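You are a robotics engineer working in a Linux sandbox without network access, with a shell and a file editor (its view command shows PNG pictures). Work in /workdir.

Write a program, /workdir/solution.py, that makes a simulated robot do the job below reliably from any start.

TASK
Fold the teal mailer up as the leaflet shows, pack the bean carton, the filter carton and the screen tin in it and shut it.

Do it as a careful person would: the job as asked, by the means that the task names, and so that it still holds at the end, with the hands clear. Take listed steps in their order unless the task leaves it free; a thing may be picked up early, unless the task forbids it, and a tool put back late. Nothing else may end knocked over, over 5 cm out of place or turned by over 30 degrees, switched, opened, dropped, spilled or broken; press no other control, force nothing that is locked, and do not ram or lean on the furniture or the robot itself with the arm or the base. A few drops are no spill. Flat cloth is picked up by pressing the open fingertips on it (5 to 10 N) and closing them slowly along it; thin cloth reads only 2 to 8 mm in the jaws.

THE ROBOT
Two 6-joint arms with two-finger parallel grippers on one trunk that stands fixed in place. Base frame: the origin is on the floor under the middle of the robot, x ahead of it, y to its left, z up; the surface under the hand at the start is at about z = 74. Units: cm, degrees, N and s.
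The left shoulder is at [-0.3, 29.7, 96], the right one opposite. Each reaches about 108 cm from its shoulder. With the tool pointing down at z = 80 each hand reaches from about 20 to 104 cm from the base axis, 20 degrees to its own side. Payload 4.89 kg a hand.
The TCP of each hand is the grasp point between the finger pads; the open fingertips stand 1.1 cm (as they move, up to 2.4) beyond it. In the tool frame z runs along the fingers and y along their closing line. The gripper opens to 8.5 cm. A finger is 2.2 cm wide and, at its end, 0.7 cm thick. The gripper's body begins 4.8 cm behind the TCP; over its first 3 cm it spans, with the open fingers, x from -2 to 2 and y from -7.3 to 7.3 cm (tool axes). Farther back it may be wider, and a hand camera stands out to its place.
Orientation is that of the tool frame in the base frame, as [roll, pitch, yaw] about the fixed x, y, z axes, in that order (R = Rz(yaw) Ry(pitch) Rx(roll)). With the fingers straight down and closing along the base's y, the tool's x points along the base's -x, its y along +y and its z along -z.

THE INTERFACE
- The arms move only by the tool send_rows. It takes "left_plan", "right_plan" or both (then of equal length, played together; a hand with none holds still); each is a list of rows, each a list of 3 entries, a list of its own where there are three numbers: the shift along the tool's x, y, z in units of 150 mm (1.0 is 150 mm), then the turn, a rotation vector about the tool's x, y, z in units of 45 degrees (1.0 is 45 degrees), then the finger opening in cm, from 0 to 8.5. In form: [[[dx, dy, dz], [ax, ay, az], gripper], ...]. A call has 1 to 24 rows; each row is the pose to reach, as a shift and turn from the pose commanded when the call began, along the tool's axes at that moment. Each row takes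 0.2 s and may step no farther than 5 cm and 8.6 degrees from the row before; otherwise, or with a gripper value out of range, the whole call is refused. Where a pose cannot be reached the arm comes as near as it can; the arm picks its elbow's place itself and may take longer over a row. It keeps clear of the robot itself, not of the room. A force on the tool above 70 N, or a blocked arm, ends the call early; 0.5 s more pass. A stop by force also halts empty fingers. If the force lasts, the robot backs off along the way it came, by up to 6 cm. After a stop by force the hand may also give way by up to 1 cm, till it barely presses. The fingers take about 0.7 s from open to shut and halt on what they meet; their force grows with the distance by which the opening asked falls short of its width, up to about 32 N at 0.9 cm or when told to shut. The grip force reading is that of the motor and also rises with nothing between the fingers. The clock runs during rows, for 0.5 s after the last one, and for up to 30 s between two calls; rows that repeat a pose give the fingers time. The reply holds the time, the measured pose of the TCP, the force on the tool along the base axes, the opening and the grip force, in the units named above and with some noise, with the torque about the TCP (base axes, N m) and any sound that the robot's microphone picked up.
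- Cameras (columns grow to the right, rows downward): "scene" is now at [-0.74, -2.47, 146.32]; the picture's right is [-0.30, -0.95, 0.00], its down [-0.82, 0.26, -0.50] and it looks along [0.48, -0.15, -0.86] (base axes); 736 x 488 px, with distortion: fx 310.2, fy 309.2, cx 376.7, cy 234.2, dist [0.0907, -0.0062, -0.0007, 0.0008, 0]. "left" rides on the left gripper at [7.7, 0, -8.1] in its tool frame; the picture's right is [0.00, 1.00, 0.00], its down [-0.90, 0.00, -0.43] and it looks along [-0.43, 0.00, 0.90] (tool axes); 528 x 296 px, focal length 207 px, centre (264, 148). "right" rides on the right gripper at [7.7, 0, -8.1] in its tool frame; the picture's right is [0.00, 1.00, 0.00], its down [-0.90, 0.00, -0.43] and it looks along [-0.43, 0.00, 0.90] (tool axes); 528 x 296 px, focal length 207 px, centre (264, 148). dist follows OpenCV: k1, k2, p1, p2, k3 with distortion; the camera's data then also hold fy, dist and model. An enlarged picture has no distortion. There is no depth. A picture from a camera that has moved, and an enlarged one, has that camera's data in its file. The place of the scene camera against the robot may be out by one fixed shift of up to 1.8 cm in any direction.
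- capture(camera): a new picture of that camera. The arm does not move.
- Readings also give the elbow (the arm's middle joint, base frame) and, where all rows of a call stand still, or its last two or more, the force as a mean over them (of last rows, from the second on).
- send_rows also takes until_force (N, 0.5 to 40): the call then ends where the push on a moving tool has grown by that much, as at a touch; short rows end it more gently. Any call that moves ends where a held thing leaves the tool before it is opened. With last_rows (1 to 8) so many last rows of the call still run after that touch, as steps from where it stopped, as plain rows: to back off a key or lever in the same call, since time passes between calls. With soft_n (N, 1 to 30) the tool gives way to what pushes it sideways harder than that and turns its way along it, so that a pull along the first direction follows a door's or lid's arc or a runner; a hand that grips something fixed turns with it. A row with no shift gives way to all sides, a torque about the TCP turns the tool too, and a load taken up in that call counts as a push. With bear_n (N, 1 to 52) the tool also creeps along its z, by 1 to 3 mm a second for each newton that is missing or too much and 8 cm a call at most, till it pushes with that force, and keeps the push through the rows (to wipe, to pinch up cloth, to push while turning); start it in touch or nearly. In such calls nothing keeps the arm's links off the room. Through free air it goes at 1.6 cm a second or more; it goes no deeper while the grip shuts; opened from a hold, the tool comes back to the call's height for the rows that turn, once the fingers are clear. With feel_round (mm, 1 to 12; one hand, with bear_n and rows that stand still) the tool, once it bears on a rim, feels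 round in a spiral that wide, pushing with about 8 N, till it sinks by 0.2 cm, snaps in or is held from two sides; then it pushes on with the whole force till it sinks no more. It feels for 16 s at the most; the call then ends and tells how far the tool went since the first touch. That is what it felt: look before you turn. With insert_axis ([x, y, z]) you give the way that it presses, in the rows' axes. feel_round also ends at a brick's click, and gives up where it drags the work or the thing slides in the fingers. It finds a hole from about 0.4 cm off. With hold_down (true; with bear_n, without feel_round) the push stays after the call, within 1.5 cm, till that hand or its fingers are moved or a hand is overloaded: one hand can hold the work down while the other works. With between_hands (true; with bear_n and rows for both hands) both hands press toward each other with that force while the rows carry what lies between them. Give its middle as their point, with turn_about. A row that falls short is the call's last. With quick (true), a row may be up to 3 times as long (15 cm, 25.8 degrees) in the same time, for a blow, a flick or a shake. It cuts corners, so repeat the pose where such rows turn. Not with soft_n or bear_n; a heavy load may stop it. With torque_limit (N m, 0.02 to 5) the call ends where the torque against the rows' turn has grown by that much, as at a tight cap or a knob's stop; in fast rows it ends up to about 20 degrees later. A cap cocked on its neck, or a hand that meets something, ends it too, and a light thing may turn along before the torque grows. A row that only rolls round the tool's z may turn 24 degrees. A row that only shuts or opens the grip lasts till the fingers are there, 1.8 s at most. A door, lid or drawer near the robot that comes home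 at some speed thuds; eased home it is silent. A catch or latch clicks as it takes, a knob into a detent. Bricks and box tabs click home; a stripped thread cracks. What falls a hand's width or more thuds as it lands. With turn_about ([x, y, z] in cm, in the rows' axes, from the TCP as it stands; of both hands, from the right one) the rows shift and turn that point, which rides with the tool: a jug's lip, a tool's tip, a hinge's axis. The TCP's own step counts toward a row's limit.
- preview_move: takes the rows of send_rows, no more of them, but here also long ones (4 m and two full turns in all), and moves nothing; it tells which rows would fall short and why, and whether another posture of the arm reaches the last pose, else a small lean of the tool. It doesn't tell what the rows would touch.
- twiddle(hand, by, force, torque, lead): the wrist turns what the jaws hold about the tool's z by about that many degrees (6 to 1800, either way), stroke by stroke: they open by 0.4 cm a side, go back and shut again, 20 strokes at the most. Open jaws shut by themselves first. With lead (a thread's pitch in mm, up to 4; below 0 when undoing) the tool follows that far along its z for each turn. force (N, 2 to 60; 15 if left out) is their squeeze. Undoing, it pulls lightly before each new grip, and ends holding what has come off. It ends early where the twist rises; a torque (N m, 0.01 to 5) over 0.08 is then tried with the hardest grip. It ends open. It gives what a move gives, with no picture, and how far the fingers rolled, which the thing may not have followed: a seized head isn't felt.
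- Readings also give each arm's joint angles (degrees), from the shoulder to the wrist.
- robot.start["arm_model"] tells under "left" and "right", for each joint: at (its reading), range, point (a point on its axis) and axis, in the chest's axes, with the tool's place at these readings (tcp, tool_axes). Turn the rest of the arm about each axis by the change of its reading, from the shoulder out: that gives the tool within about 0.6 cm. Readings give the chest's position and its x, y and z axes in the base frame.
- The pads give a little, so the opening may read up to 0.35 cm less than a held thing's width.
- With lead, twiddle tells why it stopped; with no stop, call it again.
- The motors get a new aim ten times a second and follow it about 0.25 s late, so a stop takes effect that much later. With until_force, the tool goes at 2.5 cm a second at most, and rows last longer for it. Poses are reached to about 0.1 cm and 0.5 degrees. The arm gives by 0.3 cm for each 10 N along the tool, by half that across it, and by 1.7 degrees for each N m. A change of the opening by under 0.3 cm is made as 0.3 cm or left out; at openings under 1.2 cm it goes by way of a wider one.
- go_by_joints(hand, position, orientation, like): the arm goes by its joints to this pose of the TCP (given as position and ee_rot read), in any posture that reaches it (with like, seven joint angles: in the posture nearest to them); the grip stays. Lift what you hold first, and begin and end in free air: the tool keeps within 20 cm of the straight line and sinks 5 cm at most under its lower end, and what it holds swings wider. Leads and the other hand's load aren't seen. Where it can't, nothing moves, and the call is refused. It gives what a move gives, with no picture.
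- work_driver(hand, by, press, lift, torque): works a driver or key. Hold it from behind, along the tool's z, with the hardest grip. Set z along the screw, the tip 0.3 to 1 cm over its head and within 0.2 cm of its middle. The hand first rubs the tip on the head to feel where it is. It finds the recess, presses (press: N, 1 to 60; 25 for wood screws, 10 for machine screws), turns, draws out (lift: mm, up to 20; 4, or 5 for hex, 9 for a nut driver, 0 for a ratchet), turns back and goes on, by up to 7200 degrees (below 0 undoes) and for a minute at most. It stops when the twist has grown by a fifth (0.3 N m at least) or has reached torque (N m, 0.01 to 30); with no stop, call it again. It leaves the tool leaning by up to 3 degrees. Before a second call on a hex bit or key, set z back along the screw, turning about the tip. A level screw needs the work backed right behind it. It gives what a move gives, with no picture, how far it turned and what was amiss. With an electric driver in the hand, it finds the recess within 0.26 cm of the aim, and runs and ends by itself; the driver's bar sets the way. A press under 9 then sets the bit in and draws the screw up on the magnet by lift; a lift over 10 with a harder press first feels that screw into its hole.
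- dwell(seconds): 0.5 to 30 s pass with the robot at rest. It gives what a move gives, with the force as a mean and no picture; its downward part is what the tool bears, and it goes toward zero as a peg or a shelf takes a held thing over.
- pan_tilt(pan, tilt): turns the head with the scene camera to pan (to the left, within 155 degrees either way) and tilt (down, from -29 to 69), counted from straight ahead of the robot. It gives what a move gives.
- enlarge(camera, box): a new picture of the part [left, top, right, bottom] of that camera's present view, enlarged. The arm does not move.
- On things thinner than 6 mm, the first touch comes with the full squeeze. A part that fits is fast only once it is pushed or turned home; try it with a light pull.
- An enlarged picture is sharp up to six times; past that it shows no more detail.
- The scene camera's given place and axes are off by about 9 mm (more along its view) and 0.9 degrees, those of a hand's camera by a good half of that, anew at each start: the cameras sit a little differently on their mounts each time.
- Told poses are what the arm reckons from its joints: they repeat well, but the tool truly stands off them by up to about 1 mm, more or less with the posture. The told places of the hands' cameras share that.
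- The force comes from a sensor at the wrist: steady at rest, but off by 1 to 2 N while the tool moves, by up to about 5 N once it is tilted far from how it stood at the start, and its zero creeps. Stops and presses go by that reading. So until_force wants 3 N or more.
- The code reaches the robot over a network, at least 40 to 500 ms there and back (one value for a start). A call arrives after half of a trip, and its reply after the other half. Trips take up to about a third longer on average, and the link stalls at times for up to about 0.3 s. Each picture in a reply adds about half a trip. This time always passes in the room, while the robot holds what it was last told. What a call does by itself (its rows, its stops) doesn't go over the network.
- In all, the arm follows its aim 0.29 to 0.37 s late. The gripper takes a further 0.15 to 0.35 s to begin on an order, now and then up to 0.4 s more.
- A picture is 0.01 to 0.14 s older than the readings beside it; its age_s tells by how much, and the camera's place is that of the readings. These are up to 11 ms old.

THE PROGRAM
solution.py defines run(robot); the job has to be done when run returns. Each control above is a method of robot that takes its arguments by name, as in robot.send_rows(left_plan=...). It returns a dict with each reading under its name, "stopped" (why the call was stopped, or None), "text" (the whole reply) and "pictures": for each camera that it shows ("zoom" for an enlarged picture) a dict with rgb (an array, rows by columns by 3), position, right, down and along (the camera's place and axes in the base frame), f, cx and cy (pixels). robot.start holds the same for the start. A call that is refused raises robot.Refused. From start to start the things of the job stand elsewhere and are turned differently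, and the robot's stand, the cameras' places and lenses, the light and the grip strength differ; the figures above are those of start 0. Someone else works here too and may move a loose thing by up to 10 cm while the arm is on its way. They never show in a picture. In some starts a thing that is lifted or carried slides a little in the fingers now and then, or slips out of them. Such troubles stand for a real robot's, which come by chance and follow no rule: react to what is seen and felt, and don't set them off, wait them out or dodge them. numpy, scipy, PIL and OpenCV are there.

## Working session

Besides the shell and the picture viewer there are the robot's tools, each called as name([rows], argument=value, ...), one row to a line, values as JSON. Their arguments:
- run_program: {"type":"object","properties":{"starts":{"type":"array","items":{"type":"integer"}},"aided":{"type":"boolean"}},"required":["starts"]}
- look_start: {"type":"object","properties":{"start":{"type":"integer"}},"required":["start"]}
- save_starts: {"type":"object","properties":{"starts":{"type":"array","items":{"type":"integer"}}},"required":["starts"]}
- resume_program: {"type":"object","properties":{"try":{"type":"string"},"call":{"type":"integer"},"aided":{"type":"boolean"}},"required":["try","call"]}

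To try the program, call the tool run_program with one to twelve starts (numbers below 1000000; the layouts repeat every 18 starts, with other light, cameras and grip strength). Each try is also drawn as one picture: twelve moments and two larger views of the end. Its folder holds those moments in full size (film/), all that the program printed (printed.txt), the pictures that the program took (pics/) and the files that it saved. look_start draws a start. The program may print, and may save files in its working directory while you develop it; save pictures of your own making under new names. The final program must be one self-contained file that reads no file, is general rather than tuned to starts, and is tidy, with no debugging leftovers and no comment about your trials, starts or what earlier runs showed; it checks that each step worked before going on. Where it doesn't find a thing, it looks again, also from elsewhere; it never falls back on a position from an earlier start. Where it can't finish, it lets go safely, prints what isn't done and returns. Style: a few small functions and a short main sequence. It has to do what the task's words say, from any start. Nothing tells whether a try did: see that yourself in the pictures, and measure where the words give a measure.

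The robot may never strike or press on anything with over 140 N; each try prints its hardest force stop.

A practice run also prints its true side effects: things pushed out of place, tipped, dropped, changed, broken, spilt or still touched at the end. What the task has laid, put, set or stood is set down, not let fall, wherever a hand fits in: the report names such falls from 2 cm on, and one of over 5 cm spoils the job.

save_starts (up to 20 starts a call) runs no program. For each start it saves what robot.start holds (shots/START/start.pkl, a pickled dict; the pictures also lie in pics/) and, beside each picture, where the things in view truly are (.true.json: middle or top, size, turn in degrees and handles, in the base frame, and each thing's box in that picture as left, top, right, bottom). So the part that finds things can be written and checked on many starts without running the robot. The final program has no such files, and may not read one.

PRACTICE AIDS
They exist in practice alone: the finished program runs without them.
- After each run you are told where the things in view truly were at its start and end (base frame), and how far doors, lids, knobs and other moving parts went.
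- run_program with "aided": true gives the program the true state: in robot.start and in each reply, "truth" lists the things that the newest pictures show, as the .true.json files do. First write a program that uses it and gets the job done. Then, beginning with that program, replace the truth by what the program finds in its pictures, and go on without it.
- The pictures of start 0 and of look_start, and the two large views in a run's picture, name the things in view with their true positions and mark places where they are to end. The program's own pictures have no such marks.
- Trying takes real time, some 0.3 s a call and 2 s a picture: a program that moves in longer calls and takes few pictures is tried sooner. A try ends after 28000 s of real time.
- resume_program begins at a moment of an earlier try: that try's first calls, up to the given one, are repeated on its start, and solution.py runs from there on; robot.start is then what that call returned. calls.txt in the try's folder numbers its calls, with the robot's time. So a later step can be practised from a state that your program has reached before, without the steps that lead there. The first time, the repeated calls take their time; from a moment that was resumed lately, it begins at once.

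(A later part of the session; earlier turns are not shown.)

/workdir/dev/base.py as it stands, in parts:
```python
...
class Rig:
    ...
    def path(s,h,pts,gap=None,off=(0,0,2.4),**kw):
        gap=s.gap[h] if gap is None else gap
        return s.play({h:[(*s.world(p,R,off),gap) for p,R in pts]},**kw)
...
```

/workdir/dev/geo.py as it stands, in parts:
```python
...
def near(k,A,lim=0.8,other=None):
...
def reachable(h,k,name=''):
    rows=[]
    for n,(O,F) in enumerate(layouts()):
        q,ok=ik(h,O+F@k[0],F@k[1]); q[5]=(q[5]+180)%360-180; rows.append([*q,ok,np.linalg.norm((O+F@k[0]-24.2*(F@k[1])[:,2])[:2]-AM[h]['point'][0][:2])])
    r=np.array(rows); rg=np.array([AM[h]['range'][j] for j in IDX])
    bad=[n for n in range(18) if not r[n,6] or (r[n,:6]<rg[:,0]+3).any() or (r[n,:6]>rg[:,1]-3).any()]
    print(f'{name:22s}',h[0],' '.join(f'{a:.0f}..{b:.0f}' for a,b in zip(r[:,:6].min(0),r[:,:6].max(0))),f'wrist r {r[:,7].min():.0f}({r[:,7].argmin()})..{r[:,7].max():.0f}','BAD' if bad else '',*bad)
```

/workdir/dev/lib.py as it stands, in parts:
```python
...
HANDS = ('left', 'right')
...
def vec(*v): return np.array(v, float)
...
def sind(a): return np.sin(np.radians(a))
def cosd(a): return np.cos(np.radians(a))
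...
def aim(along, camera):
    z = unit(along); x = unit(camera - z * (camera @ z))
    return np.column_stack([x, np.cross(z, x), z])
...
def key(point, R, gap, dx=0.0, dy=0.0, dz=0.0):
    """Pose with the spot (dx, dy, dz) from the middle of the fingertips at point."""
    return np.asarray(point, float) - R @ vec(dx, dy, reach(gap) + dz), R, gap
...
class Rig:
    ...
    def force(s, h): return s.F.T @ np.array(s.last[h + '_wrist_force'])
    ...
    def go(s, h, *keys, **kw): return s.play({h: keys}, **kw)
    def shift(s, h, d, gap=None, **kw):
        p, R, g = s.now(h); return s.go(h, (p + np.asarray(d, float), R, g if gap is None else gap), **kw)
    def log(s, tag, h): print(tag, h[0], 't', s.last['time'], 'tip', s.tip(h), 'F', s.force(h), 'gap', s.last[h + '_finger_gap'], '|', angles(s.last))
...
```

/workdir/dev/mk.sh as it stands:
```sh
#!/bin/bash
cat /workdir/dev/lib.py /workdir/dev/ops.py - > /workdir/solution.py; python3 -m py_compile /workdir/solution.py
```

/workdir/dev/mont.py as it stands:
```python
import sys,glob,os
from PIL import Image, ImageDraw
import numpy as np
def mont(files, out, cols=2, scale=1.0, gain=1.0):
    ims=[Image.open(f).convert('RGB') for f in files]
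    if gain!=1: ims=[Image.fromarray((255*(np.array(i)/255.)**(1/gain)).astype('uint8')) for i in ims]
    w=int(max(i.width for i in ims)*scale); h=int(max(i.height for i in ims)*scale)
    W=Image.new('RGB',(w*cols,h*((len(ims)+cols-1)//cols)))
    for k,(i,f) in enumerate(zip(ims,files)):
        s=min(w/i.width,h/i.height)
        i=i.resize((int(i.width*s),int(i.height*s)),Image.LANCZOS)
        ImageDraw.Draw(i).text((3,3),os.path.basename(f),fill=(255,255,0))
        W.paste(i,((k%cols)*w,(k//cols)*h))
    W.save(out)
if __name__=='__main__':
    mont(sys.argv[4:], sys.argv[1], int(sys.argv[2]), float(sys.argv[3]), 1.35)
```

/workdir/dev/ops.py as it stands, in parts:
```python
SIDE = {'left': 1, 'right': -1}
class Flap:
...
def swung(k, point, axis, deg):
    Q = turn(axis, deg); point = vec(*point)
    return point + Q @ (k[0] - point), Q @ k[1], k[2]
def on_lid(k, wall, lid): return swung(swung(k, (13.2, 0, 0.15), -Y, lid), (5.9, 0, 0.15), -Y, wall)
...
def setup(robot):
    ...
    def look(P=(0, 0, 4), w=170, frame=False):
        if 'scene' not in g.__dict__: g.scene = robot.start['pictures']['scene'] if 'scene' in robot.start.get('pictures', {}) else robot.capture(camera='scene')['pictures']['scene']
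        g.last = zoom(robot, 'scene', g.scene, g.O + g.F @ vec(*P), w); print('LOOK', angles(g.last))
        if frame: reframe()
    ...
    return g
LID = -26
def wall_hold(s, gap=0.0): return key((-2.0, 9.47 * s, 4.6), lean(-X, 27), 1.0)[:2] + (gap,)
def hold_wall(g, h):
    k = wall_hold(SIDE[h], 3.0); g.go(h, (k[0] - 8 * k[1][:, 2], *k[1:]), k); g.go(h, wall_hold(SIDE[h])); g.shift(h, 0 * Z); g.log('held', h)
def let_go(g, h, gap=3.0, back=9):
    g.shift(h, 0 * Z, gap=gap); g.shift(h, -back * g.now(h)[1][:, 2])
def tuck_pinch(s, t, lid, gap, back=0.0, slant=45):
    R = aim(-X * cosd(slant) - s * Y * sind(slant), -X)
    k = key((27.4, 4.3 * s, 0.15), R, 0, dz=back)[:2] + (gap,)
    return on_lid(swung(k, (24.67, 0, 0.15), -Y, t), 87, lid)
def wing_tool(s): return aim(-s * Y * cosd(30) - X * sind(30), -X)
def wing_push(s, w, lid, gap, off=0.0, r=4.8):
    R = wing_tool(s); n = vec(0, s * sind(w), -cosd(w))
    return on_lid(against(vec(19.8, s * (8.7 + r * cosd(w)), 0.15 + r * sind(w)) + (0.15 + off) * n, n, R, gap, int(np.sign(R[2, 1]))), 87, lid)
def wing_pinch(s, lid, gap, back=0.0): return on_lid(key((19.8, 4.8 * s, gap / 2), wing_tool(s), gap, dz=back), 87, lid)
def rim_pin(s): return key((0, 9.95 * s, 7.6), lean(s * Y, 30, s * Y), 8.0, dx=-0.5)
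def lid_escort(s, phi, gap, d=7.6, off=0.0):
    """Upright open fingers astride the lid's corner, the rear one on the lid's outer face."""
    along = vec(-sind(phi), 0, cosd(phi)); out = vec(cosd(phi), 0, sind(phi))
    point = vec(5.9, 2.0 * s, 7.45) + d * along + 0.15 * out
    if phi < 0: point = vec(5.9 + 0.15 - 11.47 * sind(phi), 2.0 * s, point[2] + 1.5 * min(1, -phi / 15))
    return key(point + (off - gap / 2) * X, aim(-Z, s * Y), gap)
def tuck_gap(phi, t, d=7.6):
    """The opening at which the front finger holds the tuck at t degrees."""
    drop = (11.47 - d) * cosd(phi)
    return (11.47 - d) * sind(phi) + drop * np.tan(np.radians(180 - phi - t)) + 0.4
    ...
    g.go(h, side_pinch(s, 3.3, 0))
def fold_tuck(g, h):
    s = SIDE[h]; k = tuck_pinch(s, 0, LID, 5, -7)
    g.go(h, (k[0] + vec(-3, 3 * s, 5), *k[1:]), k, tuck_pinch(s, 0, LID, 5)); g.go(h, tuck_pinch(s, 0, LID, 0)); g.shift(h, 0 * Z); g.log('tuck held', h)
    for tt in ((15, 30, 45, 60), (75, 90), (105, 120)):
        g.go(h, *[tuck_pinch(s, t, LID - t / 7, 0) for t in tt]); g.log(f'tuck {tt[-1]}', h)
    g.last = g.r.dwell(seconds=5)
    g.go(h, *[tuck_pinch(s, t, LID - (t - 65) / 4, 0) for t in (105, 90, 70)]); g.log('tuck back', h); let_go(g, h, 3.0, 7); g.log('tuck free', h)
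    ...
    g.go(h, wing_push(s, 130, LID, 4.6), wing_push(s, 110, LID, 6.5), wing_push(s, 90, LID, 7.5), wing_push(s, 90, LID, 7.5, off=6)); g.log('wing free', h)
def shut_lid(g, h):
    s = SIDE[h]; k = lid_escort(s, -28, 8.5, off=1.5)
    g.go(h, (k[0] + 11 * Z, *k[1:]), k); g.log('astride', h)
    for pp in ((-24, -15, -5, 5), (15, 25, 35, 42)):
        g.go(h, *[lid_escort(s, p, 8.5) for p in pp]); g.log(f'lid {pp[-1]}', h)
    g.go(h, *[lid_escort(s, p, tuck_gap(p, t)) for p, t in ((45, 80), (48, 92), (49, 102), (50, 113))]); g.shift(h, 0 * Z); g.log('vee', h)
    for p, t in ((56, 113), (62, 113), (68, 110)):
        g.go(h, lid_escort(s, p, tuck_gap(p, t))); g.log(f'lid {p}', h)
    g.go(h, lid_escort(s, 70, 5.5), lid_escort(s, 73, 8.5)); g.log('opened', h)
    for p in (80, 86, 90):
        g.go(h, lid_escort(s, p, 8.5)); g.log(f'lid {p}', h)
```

View /workdir/runs/029_start14/film.png

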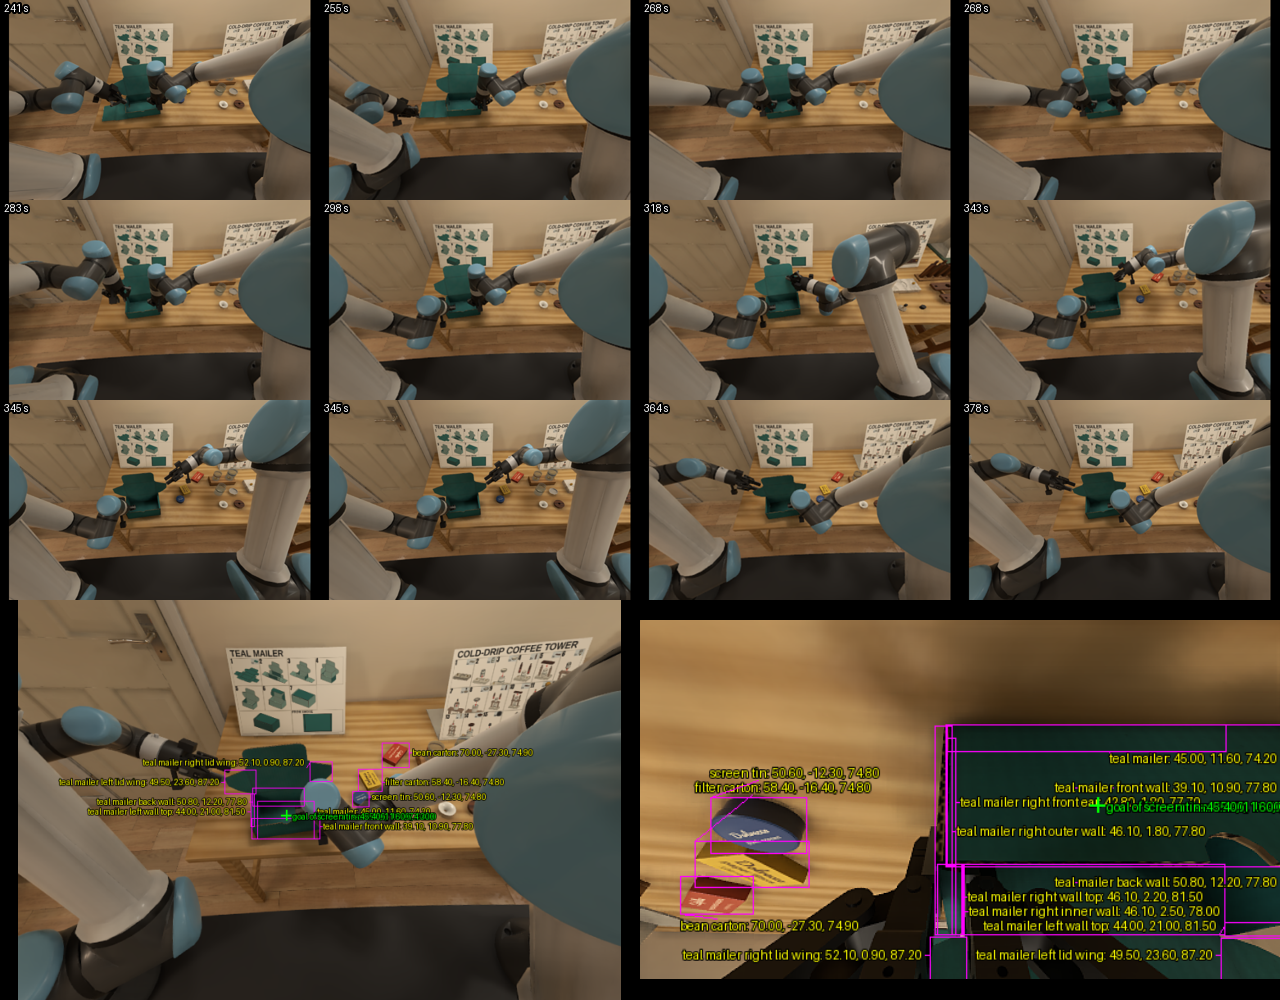

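```bash
cd /workdir; python3 - <<'EOF'
s=open('dev/ops.py').read()
a=s.index('def fold_tuck'); b=s.index('def shut_lid')
s=s[:a]+'''def wing_grip(s, w, lid, gap, back=0.0):
    k = key((19.0, 11.5 * s, 0.15), wing_tool(s), 0, dz=back)[:2] + (gap,)
    return on_lid(swung(k, (0, 8.7 * s, 0.15), s * X, w), 87, lid)
def fold_tuck(g, h):
    s = SIDE[h]; k = tuck_pinch(s, 0, LID, 7, 7)
    g.go(h, (k[0] + vec(-8, 6 * s, 5), *k[1:]), k, tuck_pinch(s, 0, LID, 7)); g.go(h, tuck_pinch(s, 0, LID, 0)); g.shift(h, 0 * Z); g.log('tuck held', h)
    for tt in ((15, 30, 45, 60), (75, 90), (105, 120)):
        g.go(h, *[tuck_pinch(s, t, LID - t / 7, 0) for t in tt]); g.log(f'tuck {tt[-1]}', h)
    g.last = g.r.dwell(seconds=5)
    g.go(h, *[tuck_pinch(s, t, LID - (t - 65) / 4, 0) for t in (105, 90, 70)]); g.log('tuck back', h); let_go(g, h, 3.0, 7); g.log('tuck free', h)
def fold_wing(g, h):
    s = SIDE[h]; k = wing_grip(s, 0, LID, 6, 6.5)
    g.go(h, (k[0] + vec(-5, 3 * s, 4), *k[1:]), k, wing_grip(s, 0, LID, 6)); g.go(h, wing_grip(s, 0, LID, 0)); g.shift(h, 0 * Z); g.log('wing held', h)
    g.go(h, *[wing_grip(s, w, LID, 0) for w in range(15, 106, 15)]); g.log('wing turned', h)
    g.go(h, *[wing_grip(s, w, LID, 0) for w in (90, 75, 60)]); let_go(g, h, 3.0, 6); g.log('wing loose', h)
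    g.go(h, wing_grip(s, 30, LID, 7, 8), wing_push(s, 55, LID, 7.5, off=3)); g.log('wing beside', h)
    for part in (((60, 0, 7.5), (75, 0, 7.5), (90, 0, 7.5)), ((110, 0, 6.0), (130, 0, 4.2))):
        g.go(h, *[wing_push(s, w, LID + l, gap) for w, l, gap in part]); g.log(f'wing {part[-1][0]}', h)
    g.go(h, wing_pinch(s, LID, 3.0), wing_pinch(s, LID, 1.6)); g.last = g.r.dwell(seconds=7); g.log('wing pinched', h)
    g.go(h, wing_push(s, 130, LID, 4.6), wing_push(s, 110, LID, 6.5), wing_push(s, 90, LID, 7.5), wing_push(s, 90, LID, 7.5, off=6)); g.log('wing free', h)
'''+s[b:]
open('dev/ops.py','w').write(s)
EOF
cat > /tmp/t4.py <<'EOF'
import sys; sys.path.insert(0,'/workdir/dev')
from geo import *
exec(open('/workdir/dev/ops.py').read())
B=dict(fw=88,bw=87,lfe=90,rfe=90,lbe=90,rbe=90,low=90,row=90,lwt=80,rwt=80,liw=100,riw=100)
for h in HANDS:
    s=SIDE[h]; n=h[0]
    for w in (0,50,105):
        k=wing_grip(s,w,-26,0.3); reachable(h,k,f'wing {w}')
        if s>0: print('     ',near(k,dict(B,l=-26,tf=70,llw=w),other=wall_hold(-s,1)))
    A=dict(B,l=-26,tf=70,**{n+'lw':58})
    for k in (wing_grip(s,60,-26,3,6),wing_grip(s, 30, LID, 7, 8), wing_push(s, 55, LID, 7.5, off=3)): print('   ',k[0],near(k,A,lim=2))
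EOF
python3 /tmp/t4.py
dev/mk.sh <<'EOF'
def run(robot):
    g = setup(robot); g.gap['left'] = 0.0
    fold_tuck(g, 'right'); fold_wing(g, 'right'); g.look((3, 0, 10), 170)
    g.shift('right', (-8, -2, 8)); hold_wall(g, 'right'); let_go(g, 'left', 3, 9); g.shift('left', (4, 8, 6))
    fold_wing(g, 'left'); g.look((3, 0, 10), 170)
EOF
```

```text
wing 0                 l -43..-2 8..35 93..136 69..145 26..67 -135..-68 wrist r 37(2)..63 
      llw/pad+:-0.0 llw/pad-:-0.0 llw/spr+:0.1 other/pad-:19.7
wing 50                l -43..16 -40..17 130..163 112..192 49..73 -96..8 wrist r 20(2)..45 BAD 2
      llw/pad+:-0.0 llw/pad-:-0.0 llw/spr+:0.1 other/fol-:16.7
wing 105               l -8..41 -11..22 109..158 136..181 85..122 -21..67 wrist r 26(4)..57 
      llw/pad+:-0.0 llw/pad-:-0.0 llw/spr+:0.1 other/base:5.2
    [ 3.49 13.75 20.43] 
    [ 6.45 18.94 19.94] 
    [11.96 15.88 12.69] 
wing 0                 r -10..30 13..64 40..150 56..223 26..46 -117..4 wrist r 34(0)..84 
wing 50                r -1..56 7..41 90..152 145..199 51..104 -44..46 wrist r 30(0)..67 
wing 105               r 29..62 15..48 68..124 101..169 107..123 14..102 wrist r 48(1)..77 
    [  3.49 -13.75  20.43] 
    [  6.45 -18.94  19.94] 
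    [ 11.96 -15.88  12.69] 
```

resume_program(try="029_start14", call=172, aided=true)

```text
start 14: the program ran to its end; ended at 401 s after 46 calls; force stops 0; side effects: gift box right side is still touched; gift box right inner is still touched; picture: runs/030_start14/film.png
truly, at the start (base frame, cm): teal mailer middle [45.3, 11.8, 74.1], turned -85.0 degrees; bean carton middle [70.0, -27.3, 74.9], turned 141.0 degrees; teal mailer inside top [45.7, 11.9, 74.3], turned -85.0 degrees; filter carton middle [58.4, -16.4, 74.8], turned 18.0 degrees; screen tin middle [48.2, -20.7, 74.8], turned 115.0 degrees; brew glass middle [65.1, -38.5, 79.0], turned -90.0 degrees; teal mailer left lid wing middle [63.1, 24.9, 74.1], turned to 0.0 degrees (shut 90.0, open 0.0); coffee flask middle [55.1, -38.6, 77.9], turned -90.0 degrees; water tank middle [65.1, -47.7, 79.6], turned -90.0 degrees; teal mailer left back ear middle [53.5, 24.8, 74.1], turned to 0.0 degrees (shut 90.0, open 0.0); teal mailer lid middle [64.1, 13.6, 74.1], turned to -0.0 degrees (shut 90.0, open 0.0); glass rack middle [65.1, -43.1, 75.7], turned -90.0 degrees; teal mailer tuck flap middle [73.1, 14.4, 74.1], turned to -0.0 degrees (shut 90.0, open 0.0); teal mailer back wall middle [54.8, 12.7, 74.1], turned to -0.0 degrees (shut 90.0, open 0.0); drip sieve middle [55.1, -48.1, 74.7], turned -90.0 degrees; flask funnel middle [45.1, -38.6, 74.8], turned -90.0 degrees
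truly, at the end (base frame, cm): teal mailer middle [45.1, 11.5, 74.2], turned -84.0 degrees; bean carton middle [70.0, -27.3, 74.9], turned 141.0 degrees; teal mailer inside top [45.5, 11.6, 74.3], turned -84.0 degrees; filter carton middle [58.4, -16.4, 74.8], turned 18.0 degrees; screen tin middle [50.6, -12.3, 74.8], turned 115.0 degrees; teal mailer right front ear middle [42.9, 1.7, 77.7], turned to 89.6 degrees (shut 90.0, open 0.0); teal mailer right wall top middle [46.2, 2.1, 81.5], turned to 81.2 degrees (shut 90.0, open 0.0); teal mailer right inner wall middle [46.1, 2.4, 78.0], turned to 99.1 degrees (shut 90.0, open 0.0); teal mailer right outer wall middle [46.2, 1.7, 77.8], turned to 89.9 degrees (shut 90.0, open 0.0); teal mailer right back ear middle [49.4, 2.4, 77.7], turned to 89.6 degrees (shut 90.0, open 0.0); teal mailer left lid wing middle [50.6, 20.6, 87.8], turned to 96.5 degrees (shut 90.0, open 0.0); teal mailer front wall middle [39.2, 10.9, 77.8], turned to 89.6 degrees (shut 90.0, open 0.0); teal mailer right lid wing middle [52.4, 3.9, 87.8], turned to 98.0 degrees (shut 90.0, open 0.0); teal mailer back wall middle [51.0, 12.1, 77.8], turned to 89.9 degrees (shut 90.0, open 0.0); teal mailer left wall top middle [44.1, 21.0, 81.5], turned to 80.4 degrees (shut 90.0, open 0.0); teal mailer left outer wall middle [44.1, 21.3, 77.8], turned to 89.7 degrees (shut 90.0, open 0.0)
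truly, parts that move: teal mailer left lid wing turns from 90 (shut) to 0 (open) degrees: 0 at the start, -0.1 to 162.6 on the way, 96.5 at the end; teal mailer left back ear turns from 90 (shut) to 0 (open) degrees: 0 at the start, 0 to 89.8 on the way, 89.5 at the end; teal mailer lid turns from 90 (shut) to 0 (open) degrees: -0 at the start, -45 to -0 on the way, -31.1 at the end; teal mailer tuck flap turns from 90 (shut) to 0 (open) degrees: -0 at the start, -0.4 to 120.6 on the way, 69.7 at the end; teal mailer back wall turns from 90 (shut) to 0 (open) degrees: -0 at the start, -0 to 89.9 on the way, 89.9 at the end; teal mailer right front ear turns from 90 (shut) to 0 (open) degrees: 89.5 at the start, 89.5 to 89.9 on the way, 89.6 at the end; teal mailer right wall top turns from 90 (shut) to 0 (open) degrees: 80.4 at the start, 80.4 to 81.3 on the way, 81.2 at the end; teal mailer right inner wall turns from 90 (shut) to 0 (open) degrees: 99.9 at the start, 98.5 to 99.9 on the way, 99.1 at the end
=89 fw=89 lbe=90 liw=100 llw=1 low=90 lwt=80 l=-28 rbe=90 rlw=88 rwt=81 tf=70 @[45.2, 11.5, 74.2] -84.0 0
wing 130 r t 345.3 tip [ 8.   -6.22 13.95] F [ 1.32 -1.75 -2.8 ] gap 4.24 | bw=89 fw=89 lbe=90 liw=100 llw=1 low=90 lwt=80 l=-29 rbe=90 rlw=129 rwt=81 tf=70 @[45.2, 11.5, 74.2] -84.0 0
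wing pinched r t 354.7 tip [ 8.89 -4.71 13.46] F [ 0.58 -0.26 -3.  ] gap 1.44 | bw=89 fw=89 lbe=90 liw=100 llw=1 low=90 lwt=80 l=-30 rbe=90 rlw=165 rwt=81 tf=70 @[45.2, 11.5, 74.2] -84.0 0
wing free r t 356.4 tip [  8.9  -15.34  13.52] F [ 1.14  0.28 -2.7 ] gap 7.52 | bw=90 fw=89 lbe=90 liw=100 llw=1 low=90 lwt=80 rbe=90 riw=98 rlw=98 row=90 rwt=81 @[45.1, 11.5, 74.2] -84.0 0
LOOK bw=90 fw=89 lbe=90 lfe=90 liw=100 llw=1 low=90 lwt=80 rbe=90 rlw=98 rwt=81 @[45.1, 11.5, 74.2] -84.0 0
held r t 364.4 tip [-2.04 -9.47  4.57] F [-1.35  0.54  1.4 ] gap 0.96 | fw=89 lbe=90 lfe=90 liw=100 low=90 lwt=80 rbe=90 rfe=90 riw=99 row=90 rwt=81 @[45.1, 11.5, 74.2] -84.0 0
wing held l t 375.3 tip [ 8.97 11.46 12.61] F [-0.29  0.13  2.3 ] gap 0.32 | bw=89 fw=90 lbe=90 lwt=80 rbe=90 rfe=90 riw=99 rlw=98 row=90 rwt=81 @[45.2, 11.5, 74.2] -84.0 0
wing turned l t 379.5 tip [ 6.7   7.93 14.  ] F [-0.97  0.3   6.  ] gap 0.29 | fw=90 llw=105 lwt=80 l=-28 rbe=90 rfe=90 riw=99 rlw=98 row=90 rwt=81 tf=70 @[45.2, 11.5, 74.2] -84.0 0
wing loose l t 384.9 tip [ 4.43 12.65 18.5 ] F [-0.03 -0.3  -0.2 ] gap 3.01 | bw=89 fw=90 llw=52 lwt=80 rbe=90 rfe=90 riw=99 rlw=98 row=90 rwt=81 tf=70 @[45.2, 11.5, 74.2] -84.0 0
wing beside l t 387.4 tip [11.59 14.55 12.05] F [ 1.31  0.06 -1.3 ] gap 7.49 | bw=89 fw=90 lbe=90 llw=52 lwt=80 rbe=90 rfe=90 riw=99 rlw=98 row=90 rwt=81 @[45.2, 11.5, 74.2] -84.0 0
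wing 90 l t 388.7 tip [ 8.87  9.42 13.53] F [ 1.48  1.65 -1.2 ] gap 7.49 | fw=90 lbe=90 llw=88 lwt=80 l=-27 rbe=90 rfe=90 riw=99 rlw=98 row=90 rwt=81 @[45.2, 11.5, 74.2] -84.0 0
wing 130 l t 389.9 tip [ 8.    6.21 14.04] F [ 1.    1.91 -1.8 ] gap 4.19 | fw=90 llw=129 lwt=80 l=-28 rbe=90 rfe=90 riw=99 rlw=98 row=90 rwt=81 tf=70 @[45.2, 11.5, 74.2] -84.0 0
wing pinched l t 398.8 tip [ 8.94  4.77 13.5 ] F [ 0.39  0.86 -1.9 ] gap 1.63 | fw=90 llw=162 lwt=80 l=-31 rbe=90 rfe=90 riw=99 rlw=98 row=90 rwt=81 tf=70 @[45.2, 11.5, 74.2] -84.0 0
wing free l t 400.5 tip [ 8.83 15.31 13.54] F [ 1.18 -0.22 -1.8 ] gap 7.55 | bw=90 fw=90 lbe=90 llw=96 lwt=80 rbe=90 rfe=90 riw=99 rlw=98 row=90 rwt=81 @[45.1, 11.5, 74.2] -84.0 0
LOOK bw=90 fw=90 lbe=90 llw=96 lwt=80 rbe=90 rfe=90 riw=99 rlw=98 row=90 rwt=81 @[45.1, 11.5, 74.2] -84.0 0
```

```bash
cd /workdir; head -14 runs/030_start14/printed.txt | cut -c1-230 | sed 's/lbe=90 //; s/lfe=90 //; s/low=90 //'
```

```text
tuck held r t 307.9 tip [13.22 -4.25 19.8 ] F [ 1.66 -0.48 -2.1 ] gap 0.29 | bw=89 fw=89 liw=100 llw=1 lwt=80 l=-29 rfe=90 riw=99 tf=1 @[45.2, 11.5, 74.2] -84.0 0
tuck 60 r t 310.3 tip [12.23 -4.22 19.08] F [-0.29  0.13  2.1 ] gap 0.32 | bw=88 fw=89 liw=100 llw=1 lwt=80 l=-37 rbe=90 rwt=80 tf=60 @[45.2, 11.5, 74.2] -84.0 0
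tuck 90 r t 311.9 tip [11.86 -4.24 17.85] F [-1.09  1.12  2.1 ] gap 0.32 | bw=88 fw=89 liw=100 llw=1 lwt=80 l=-40 rbe=90 rwt=80 tf=90 @[45.2, 11.5, 74.2] -84.0 0
tuck 120 r t 313.5 tip [11.91 -4.24 16.09] F [-2.25  0.64  1.6 ] gap 0.29 | bw=88 fw=89 liw=100 llw=1 lwt=80 l=-45 rbe=90 rwt=80 tf=120 @[45.2, 11.5, 74.2] -84.0 0
tuck back r t 321.0 tip [10.31 -4.25 19.36] F [-0.17  0.32  0.6 ] gap 0.29 | bw=90 fw=89 liw=100 llw=1 lwt=80 l=-32 rbe=90 rwt=81 tf=72 @[45.2, 11.5, 74.2] -84.0 0
tuck free r t 323.6 tip [ 7.13 -9.27 23.2 ] F [-0.47  0.35 -1.  ] gap 3.01 | bw=90 fw=89 liw=100 llw=1 lwt=80 l=-32 riw=99 rwt=81 tf=70 @[45.2, 11.5, 74.2] -84.0 0
wing held r t 330.1 tip [  9.03 -11.46  12.6 ] F [-0.36 -0.57  0.5 ] gap 0.32 | bw=89 fw=89 liw=100 llw=1 lwt=80 l=-30 rbe=90 row=90 rwt=81 @[45.2, 11.5, 74.2] -84.0 0
wing turned r t 334.2 tip [ 6.7  -7.9  14.07] F [-2.52 -0.04  7.7 ] gap 0.32 | fw=89 liw=100 llw=1 lwt=80 l=-28 rbe=90 riw=99 rlw=105 rwt=81 tf=70 @[45.2, 11.5, 74.2] -84.0 0
wing loose r t 339.8 tip [  4.46 -12.63  18.46] F [-0.49  0.15 -0.5 ] gap 3.01 | bw=89 fw=89 liw=100 llw=1 lwt=80 l=-29 rbe=90 rlw=52 rwt=81 tf=70 @[45.2, 11.5, 74.2] -84.0 0
wing beside r t 342.2 tip [ 11.65 -14.49  11.95] F [ 1.02  0.09 -3.4 ] gap 7.52 | bw=89 fw=89 liw=100 llw=1 lwt=80 l=-29 rbe=90 rlw=52 row=90 rwt=81 @[45.2, 11.6, 74.2] -84.0 0
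wing 90 r t 343.5 tip [ 8.93 -9.38 13.44] F [ 1.83 -1.7  -3.  ] gap 7.52 | bw=89 fw=89 liw=100 llw=1 lwt=80 l=-28 rbe=90 rlw=88 rwt=81 tf=70 @[45.2, 11.5, 74.2] -84.0 0
wing 130 r t 345.3 tip [ 8.   -6.22 13.95] F [ 1.32 -1.75 -2.8 ] gap 4.24 | bw=89 fw=89 liw=100 llw=1 lwt=80 l=-29 rbe=90 rlw=129 rwt=81 tf=70 @[45.2, 11.5, 74.2] -84.0 0
wing pinched r t 354.7 tip [ 8.89 -4.71 13.46] F [ 0.58 -0.26 -3.  ] gap 1.44 | bw=89 fw=89 liw=100 llw=1 lwt=80 l=-30 rbe=90 rlw=165 rwt=81 tf=70 @[45.2, 11.5, 74.2] -84.0 0
wing free r t 356.4 tip [  8.9  -15.34  13.52] F [ 1.14  0.28 -2.7 ] gap 7.52 | bw=90 fw=89 liw=100 llw=1 lwt=80 rbe=90 riw=98 rlw=98 row=90 rwt=81 @[45.1, 11.5, 74.2] -84.0 0
```

```bash
cd /workdir; sed -i 's/, 87, lid)/, 89.5, lid)/g; s/^LID = -26/LID = -29/' dev/ops.py; tail -3 runs/030_start14/calls.txt
dev/mk.sh <<'EOF'
def run(robot):
    g = setup(robot); g.gap['right'] = 0.0
    let_go(g, 'right', 3, 8); k = rim_pin(-1)
    g.go('right', (k[0] + vec(-2, -3, 6), *k[1:]), (k[0] + Z, *k[1:])); g.shift('right', -2 * Z, until_force=4); g.shift('right', -0.45 * Z); g.log('pin', 'right')
    g.shift('left', (-2, 5, 16)); shut_lid(g, 'left'); g.shift('left', -0.3 * Z); g.last = g.r.dwell(seconds=5); g.log('shut', 'left'); g.log('pin', 'right')
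    g.shift('left', 8 * Z); g.log('off', 'left'); g.shift('left', (0, 18, 5)); g.shift('right', (0, -10, 10)); g.last = g.r.dwell(seconds=10); g.look((0, 0, 5), 130)
EOF
```

```text
216 398.8 s dwell
217 400.5 s send_rows
218 400.8 s enlarge
```

resume_program(try="030_start14", call=218, aided=true)

```text
start 14: the program ran to its end; ended at 451 s after 26 calls; force stops 1, the hardest at 74 N; side effects: none; picture: runs/031_start14/film.png
truly, at the start (base frame, cm): teal mailer middle [45.3, 11.8, 74.1], turned -85.0 degrees; bean carton middle [70.0, -27.3, 74.9], turned 141.0 degrees; teal mailer inside top [45.7, 11.9, 74.3], turned -85.0 degrees; filter carton middle [58.4, -16.4, 74.8], turned 18.0 degrees; screen tin middle [48.2, -20.7, 74.8], turned 115.0 degrees; brew glass middle [65.1, -38.5, 79.0], turned -90.0 degrees; teal mailer left lid wing middle [63.1, 24.9, 74.1], turned to 0.0 degrees (shut 90.0, open 0.0); coffee flask middle [55.1, -38.6, 77.9], turned -90.0 degrees; water tank middle [65.1, -47.7, 79.6], turned -90.0 degrees; teal mailer left back ear middle [53.5, 24.8, 74.1], turned to 0.0 degrees (shut 90.0, open 0.0); teal mailer lid middle [64.1, 13.6, 74.1], turned to -0.0 degrees (shut 90.0, open 0.0); glass rack middle [65.1, -43.1, 75.7], turned -90.0 degrees; teal mailer tuck flap middle [73.1, 14.4, 74.1], turned to -0.0 degrees (shut 90.0, open 0.0); teal mailer back wall middle [54.8, 12.7, 74.1], turned to -0.0 degrees (shut 90.0, open 0.0); drip sieve middle [55.1, -48.1, 74.7], turned -90.0 degrees; flask funnel middle [45.1, -38.6, 74.8], turned -90.0 degrees
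truly, at the end (base frame, cm): teal mailer middle [41.1, 11.5, 74.1], turned -79.0 degrees; bean carton middle [70.0, -27.3, 74.9], turned 141.0 degrees; teal mailer inside top [41.5, 11.6, 74.3], turned -79.0 degrees; filter carton middle [58.4, -16.4, 74.8], turned 18.0 degrees; screen tin middle [50.6, -12.3, 74.8], turned 115.0 degrees; teal mailer right lid wing middle [44.5, 3.7, 86.4], turned to 97.9 degrees (shut 90.0, open 0.0); teal mailer right wall top middle [43.0, 2.2, 81.5], turned to 81.6 degrees (shut 90.0, open 0.0); teal mailer left lid wing middle [41.2, 20.1, 86.4], turned to 96.2 degrees (shut 90.0, open 0.0); teal mailer right outer wall middle [43.1, 1.9, 77.8], turned to 89.7 degrees (shut 90.0, open 0.0); teal mailer right inner wall middle [42.9, 2.6, 78.0], turned to 97.8 degrees (shut 90.0, open 0.0); teal mailer right front ear middle [39.8, 1.6, 77.7], turned to 89.5 degrees (shut 90.0, open 0.0); teal mailer left wall top middle [39.2, 20.9, 81.5], turned to 80.6 degrees (shut 90.0, open 0.0); teal mailer tuck flap middle [40.8, 11.5, 92.9], turned to 70.7 degrees (shut 90.0, open 0.0); teal mailer lid middle [45.4, 12.4, 87.0], turned to 12.9 degrees (shut 90.0, open 0.0); teal mailer left outer wall middle [39.2, 21.2, 77.8], turned to 89.7 degrees (shut 90.0, open 0.0); teal mailer left inner wall middle [39.3, 20.5, 78.0], turned to 98.8 degrees (shut 90.0, open 0.0)
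truly, parts that move: teal mailer left lid wing turns from 90 (shut) to 0 (open) degrees: 0 at the start, -0.1 to 162.6 on the way, 96.2 at the end; teal mailer left back ear turns from 90 (shut) to 0 (open) degrees: 0 at the start, 0 to 89.7 on the way, 89.5 at the end; teal mailer lid turns from 90 (shut) to 0 (open) degrees: -0 at the start, -45 to 41.3 on the way, 12.9 at the end; teal mailer tuck flap turns from 90 (shut) to 0 (open) degrees: -0 at the start, -0.4 to 120.6 on the way, 70.7 at the end; teal mailer back wall turns from 90 (shut) to 0 (open) degrees: -0 at the start, -0 to 91.1 on the way, 91 at the end; teal mailer left front ear turns from 90 (shut) to 0 (open) degrees: 89.5 at the start, 89.5 to 89.7 on the way, 89.5 at the end; teal mailer left wall top turns from 90 (shut) to 0 (open) degrees: 80.3 at the start, 80.2 to 80.6 on the way, 80.6 at the end; teal mailer left inner wall turns from 90 (shut) to 0 (open) degrees: 100 at the start, 98.8 to 100.1 on the way, 98.8 at the end
@[45.1, 11.6, 74.1] -84.0 0
lid 42 l t 418.1 tip [-2.98  2.07 13.62] F [5.55 1.13 8.3 ] gap 8.67 | bw=91 fw=90 liw=99 llw=96 lwt=80 l=31 rfe=90 riw=98 rlw=98 row=90 rwt=81 tf=68 @[44.6, 11.6, 74.1] -83.0 0
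vee l t 420.6 tip [-1.45  2.11 13.27] F [ 3.18  5.4  18.  ] gap 8.0 | bw=91 fw=90 liw=99 llw=96 lwt=80 l=22 rfe=90 riw=98 rlw=98 row=90 rwt=81 tf=81 @[44.6, 11.6, 74.1] -83.0 0
lid 56 l t 421.5 tip [-1.82  2.07 12.95] F [ 1.74  5.05 24.7 ] gap 8.16 | bw=91 fw=90 liw=99 llw=96 lwt=80 l=24 rfe=90 riw=98 rlw=98 row=90 rwt=81 tf=79 @[44.6, 11.6, 74.1] -83.0 0
lid 62 l t 423.0 tip [-2.24  2.01 12.33] F [ 0.47  3.47 26.4 ] gap 8.45 | bw=91 fw=90 liw=99 llw=96 lwt=80 l=28 rfe=90 riw=98 rlw=98 row=90 rwt=81 tf=78 @[44.6, 11.6, 74.1] -83.0 0
lid 68 l t 424.6 tip [-2.57  2.02 11.8 ] F [-0.84  4.41 29.4 ] gap 8.67 | fw=90 lfe=90 liw=99 llw=96 lwt=80 l=31 rfe=90 riw=98 rlw=98 row=90 rwt=81 tf=76 @[44.6, 11.6, 74.1] -83.0 0
opened l t 426.3 tip [-4.33  1.91 12.1 ] F [14.79  2.97 42.7 ] gap 8.8 | fw=90 lfe=90 liw=99 llw=96 lwt=80 l=38 rfe=90 riw=98 rlw=98 row=90 rwt=81 tf=74 @[43.6, 11.4, 74.1] -82.0 0
lid 80 l t 427.3 tip [-4.52  1.88 11.82] F [11.96  5.68 53.3 ] gap 8.83 | fw=90 lfe=90 liw=99 llw=96 lwt=80 l=40 rfe=90 riw=98 rlw=98 row=90 rwt=81 tf=73 @[43.6, 11.4, 74.1] -82.0 0
lid 86 l t 428.2 tip [-4.67  1.87 11.57] F [ 4.54  6.86 65.8 ] gap 8.83 | fw=90 lfe=90 liw=99 llw=96 lwt=80 l=41 rfe=90 riw=98 rlw=98 row=90 rwt=81 tf=73 @[43.6, 11.4, 74.1] -82.0 0
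   stopped: 429.2 stopped in row 1 (left hand): the force on the tool passed its limit at 74 N (the readings are from after the stop); the commanded pose is now the measured one
lid 90 l t 429.2 tip [-4.59  1.84 11.56] F [ 0.69 -1.08  3.5 ] gap 8.56 | fw=90 lfe=90 liw=99 llw=96 lwt=81 l=33 rfe=90 riw=98 rlw=98 row=90 rwt=82 tf=76 @[42.4, 11.5, 74.1] -80.0 0
shut l t 435.8 tip [-4.6   1.88 11.36] F [0.83 0.21 6.4 ] gap 8.56 | bw=91 fw=90 liw=99 llw=96 lwt=81 l=33 rfe=90 riw=98 rlw=98 row=90 rwt=82 tf=78 @[42.3, 11.6, 74.1] -80.0 0
pin r t 435.8 tip [ -0.03 -10.51   6.96] F [ 0.5  -0.05 -1.  ] gap 8.03 | bw=91 fw=90 liw=99 llw=96 lwt=81 l=33 rfe=90 riw=98 rlw=98 row=90 rwt=82 tf=78 @[42.3, 11.6, 74.1] -80.0 0
   resync left 436.9 0.43
off l t 436.9 tip [-4.24  1.88 19.13] F [ 0.23  0.28 -0.3 ] gap 8.51 | bw=91 fw=90 liw=99 llw=96 lwt=81 l=13 rfe=90 riw=98 rlw=98 row=90 rwt=82 tf=71 @[41.1, 11.5, 74.1] -79.0 0
LOOK liw=99 llw=96 low=90 lwt=81 l=13 rfe=90 riw=98 rlw=98 row=90 rwt=82 tf=71 @[41.1, 11.5, 74.1] -79.0 0
```

```bash
cd /workdir; head -6 runs/031_start14/printed.txt | cut -c1-230 | sed 's/lbe=90 //; s/lfe=90 //; s/low=90 //'; sed -n '218,236p' runs/031_start14/calls.txt; ls runs/031_start14/film; python3 dev/mont.py /tmp/m.png 2 1.0 runs/031_start14/film/0[6789]*.png
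```

```text
pin r t 410.1 tip [  0.07 -10.38   7.11] F [ 0.17 -0.32  7.3 ] gap 8.13 | bw=90 fw=90 llw=96 lwt=80 l=-30 rfe=90 riw=98 rlw=98 row=90 rwt=81 @[45.1, 11.6, 74.1] -84.0 0
astride l t 415.0 tip [ 8.72  2.06 15.65] F [ 0.3  -1.94  1.8 ] gap 8.51 | bw=90 fw=90 llw=96 lwt=80 l=-34 rfe=90 riw=98 rlw=98 row=90 rwt=81 tf=81 @[45.1, 11.6, 74.1] -84.0 0
lid 5 l t 416.5 tip [ 1.26  2.08 15.08] F [2.02 0.09 0.6 ] gap 8.51 | bw=91 fw=90 liw=99 llw=96 lwt=80 l=2 rfe=90 riw=98 rlw=98 row=90 rwt=81 tf=71 @[45.1, 11.6, 74.1] -84.0 0
lid 42 l t 418.1 tip [-2.98  2.07 13.62] F [5.55 1.13 8.3 ] gap 8.67 | bw=91 fw=90 liw=99 llw=96 lwt=80 l=31 rfe=90 riw=98 rlw=98 row=90 rwt=81 tf=68 @[44.6, 11.6, 74.1] -83.0 0
vee l t 420.6 tip [-1.45  2.11 13.27] F [ 3.18  5.4  18.  ] gap 8.0 | bw=91 fw=90 liw=99 llw=96 lwt=80 l=22 rfe=90 riw=98 rlw=98 row=90 rwt=81 tf=81 @[44.6, 11.6, 74.1] -83.0 0
lid 56 l t 421.5 tip [-1.82  2.07 12.95] F [ 1.74  5.05 24.7 ] gap 8.16 | bw=91 fw=90 liw=99 llw=96 lwt=80 l=24 rfe=90 riw=98 rlw=98 row=90 rwt=81 tf=79 @[44.6, 11.6, 74.1] -83.0 0
218 400.8 s enlarge
219 402.4 s send_rows
220 403.5 s send_rows
221 407.0 s send_rows
222 408.5 s send_rows
223 410.1 s send_rows
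224 411.8 s send_rows
225 415.0 s send_rows
226 416.5 s send_rows
227 418.1 s send_rows
228 419.6 s send_rows
229 420.6 s send_rows
230 421.5 s send_rows
231 423.0 s send_rows
232 424.6 s send_rows
233 426.3 s send_rows
234 427.3 s send_rows
235 428.2 s send_rows
236 429.2 s send_rows
00_299s.png
01_319s.png
02_337s.png
03_337s.png
04_355s.png
05_374s.png
06_399s.png
07_421s.png
08_451s.png
09_451s.png
10_451s.png
11_451s.png
```

View /workdir/runs/031_start14/film.png

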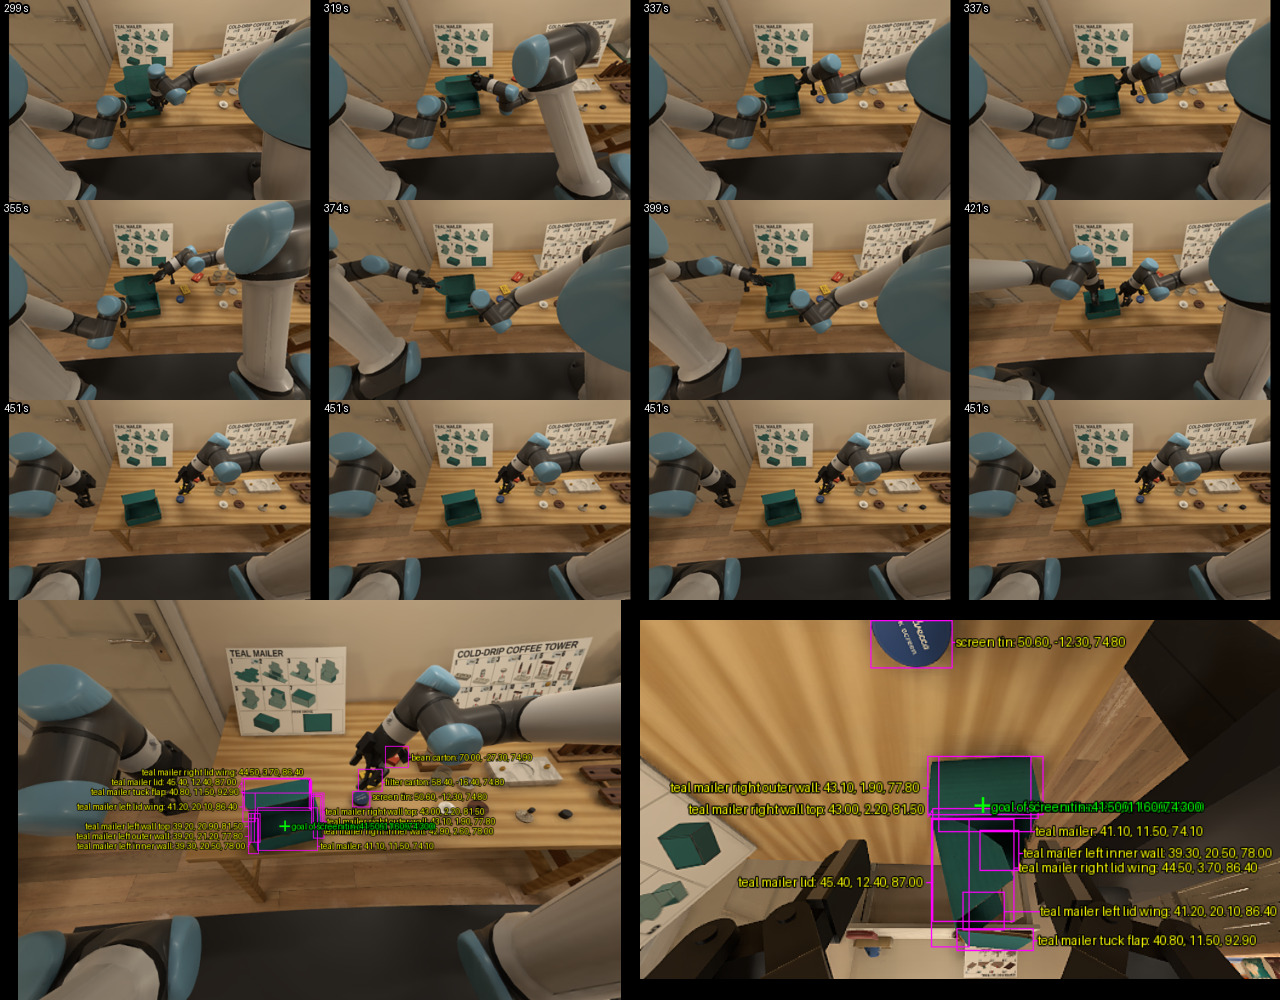

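```bash
cd /workdir; python3 - <<'EOF'
s=open('dev/ops.py').read()
a=s.index('def lid_escort'); b=s.index('def tuck_gap')
s=s[:a]+'''def lid_escort(s, phi, gap, d=9.4, off=0.0):
    """Upright open fingers astride the lid's corner, the rear one on the lid's outer face."""
    along = vec(-sind(phi), 0, cosd(phi)); out = vec(cosd(phi), 0, sind(phi))
    point = vec(5.9, 2.0 * s, 7.45) + d * along + 0.15 * out
    if phi < 0: point[0] = 5.9 + 0.15 - 11.47 * sind(phi)
    return key(point + (off - gap / 2) * X, aim(-Z, s * Y), gap)
'''+s[b:]
a=s.index('def shut_lid')
s=s[:a]+'''def bear(g, h, force):
    g.shift(h, -2 * Z, until_force=4)
    for _ in range(4):
        short = force - g.force(h)[2]
        if short < 3: break
        g.shift(h, -min(0.5, short / 30) * Z)
def shut_lid(g, h):
    s = SIDE[h]; k = lid_escort(s, -28, 8.5, off=1.0)
    g.go(h, (k[0] + 11 * Z, *k[1:]), k); g.log('astride', h)
    for pp in ((-24, -15, -5, 5), (15, 25, 35, 42, 48)):
        g.go(h, *[lid_escort(s, p, 8.5) for p in pp]); g.log(f'lid {pp[-1]}', h)
    g.go(h, lid_escort(s, 48, 7), lid_escort(s, 48, 6), lid_escort(s, 48, 6, 8.5), lid_escort(s, 48, 6, 7.6)); g.log('deep', h)
    g.go(h, *[lid_escort(s, p, tuck_gap(p, t), 7.6) for p, t in ((48, 100), (49, 108), (50, 115))]); g.shift(h, 0 * Z); g.log('vee', h)
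    for p, t in ((56, 115), (62, 115), (68, 112)):
        g.go(h, lid_escort(s, p, tuck_gap(p, t), 7.6)); g.log(f'lid {p}', h)
    g.go(h, lid_escort(s, 70, 5.5, 7.6), lid_escort(s, 73, 7, 7.6)); g.log('opened', h)
    for p in (80, 86):
        g.go(h, lid_escort(s, p, 7, 7.6), until_force=15); g.log(f'lid {p}', h)
    bear(g, h, 12); g.log('pressed', h)
'''
open('dev/ops.py','w').write(s)
EOF
dev/mk.sh <<'EOF'
def run(robot):
    g = setup(robot); g.shift('right', 0.8 * Z); bear(g, 'right', 22); g.log('pin', 'right')
    g.shift('left', (-2, 5, 16)); shut_lid(g, 'left'); g.last = g.r.dwell(seconds=5); g.log('shut', 'left'); g.log('pin', 'right')
    g.shift('left', 8 * Z); g.log('off', 'left'); g.shift('left', (0, 18, 5)); g.shift('right', (0, -10, 10)); g.last = g.r.dwell(seconds=10); g.look((0, 0, 5), 130)
EOF
```

```text
(no output)
```

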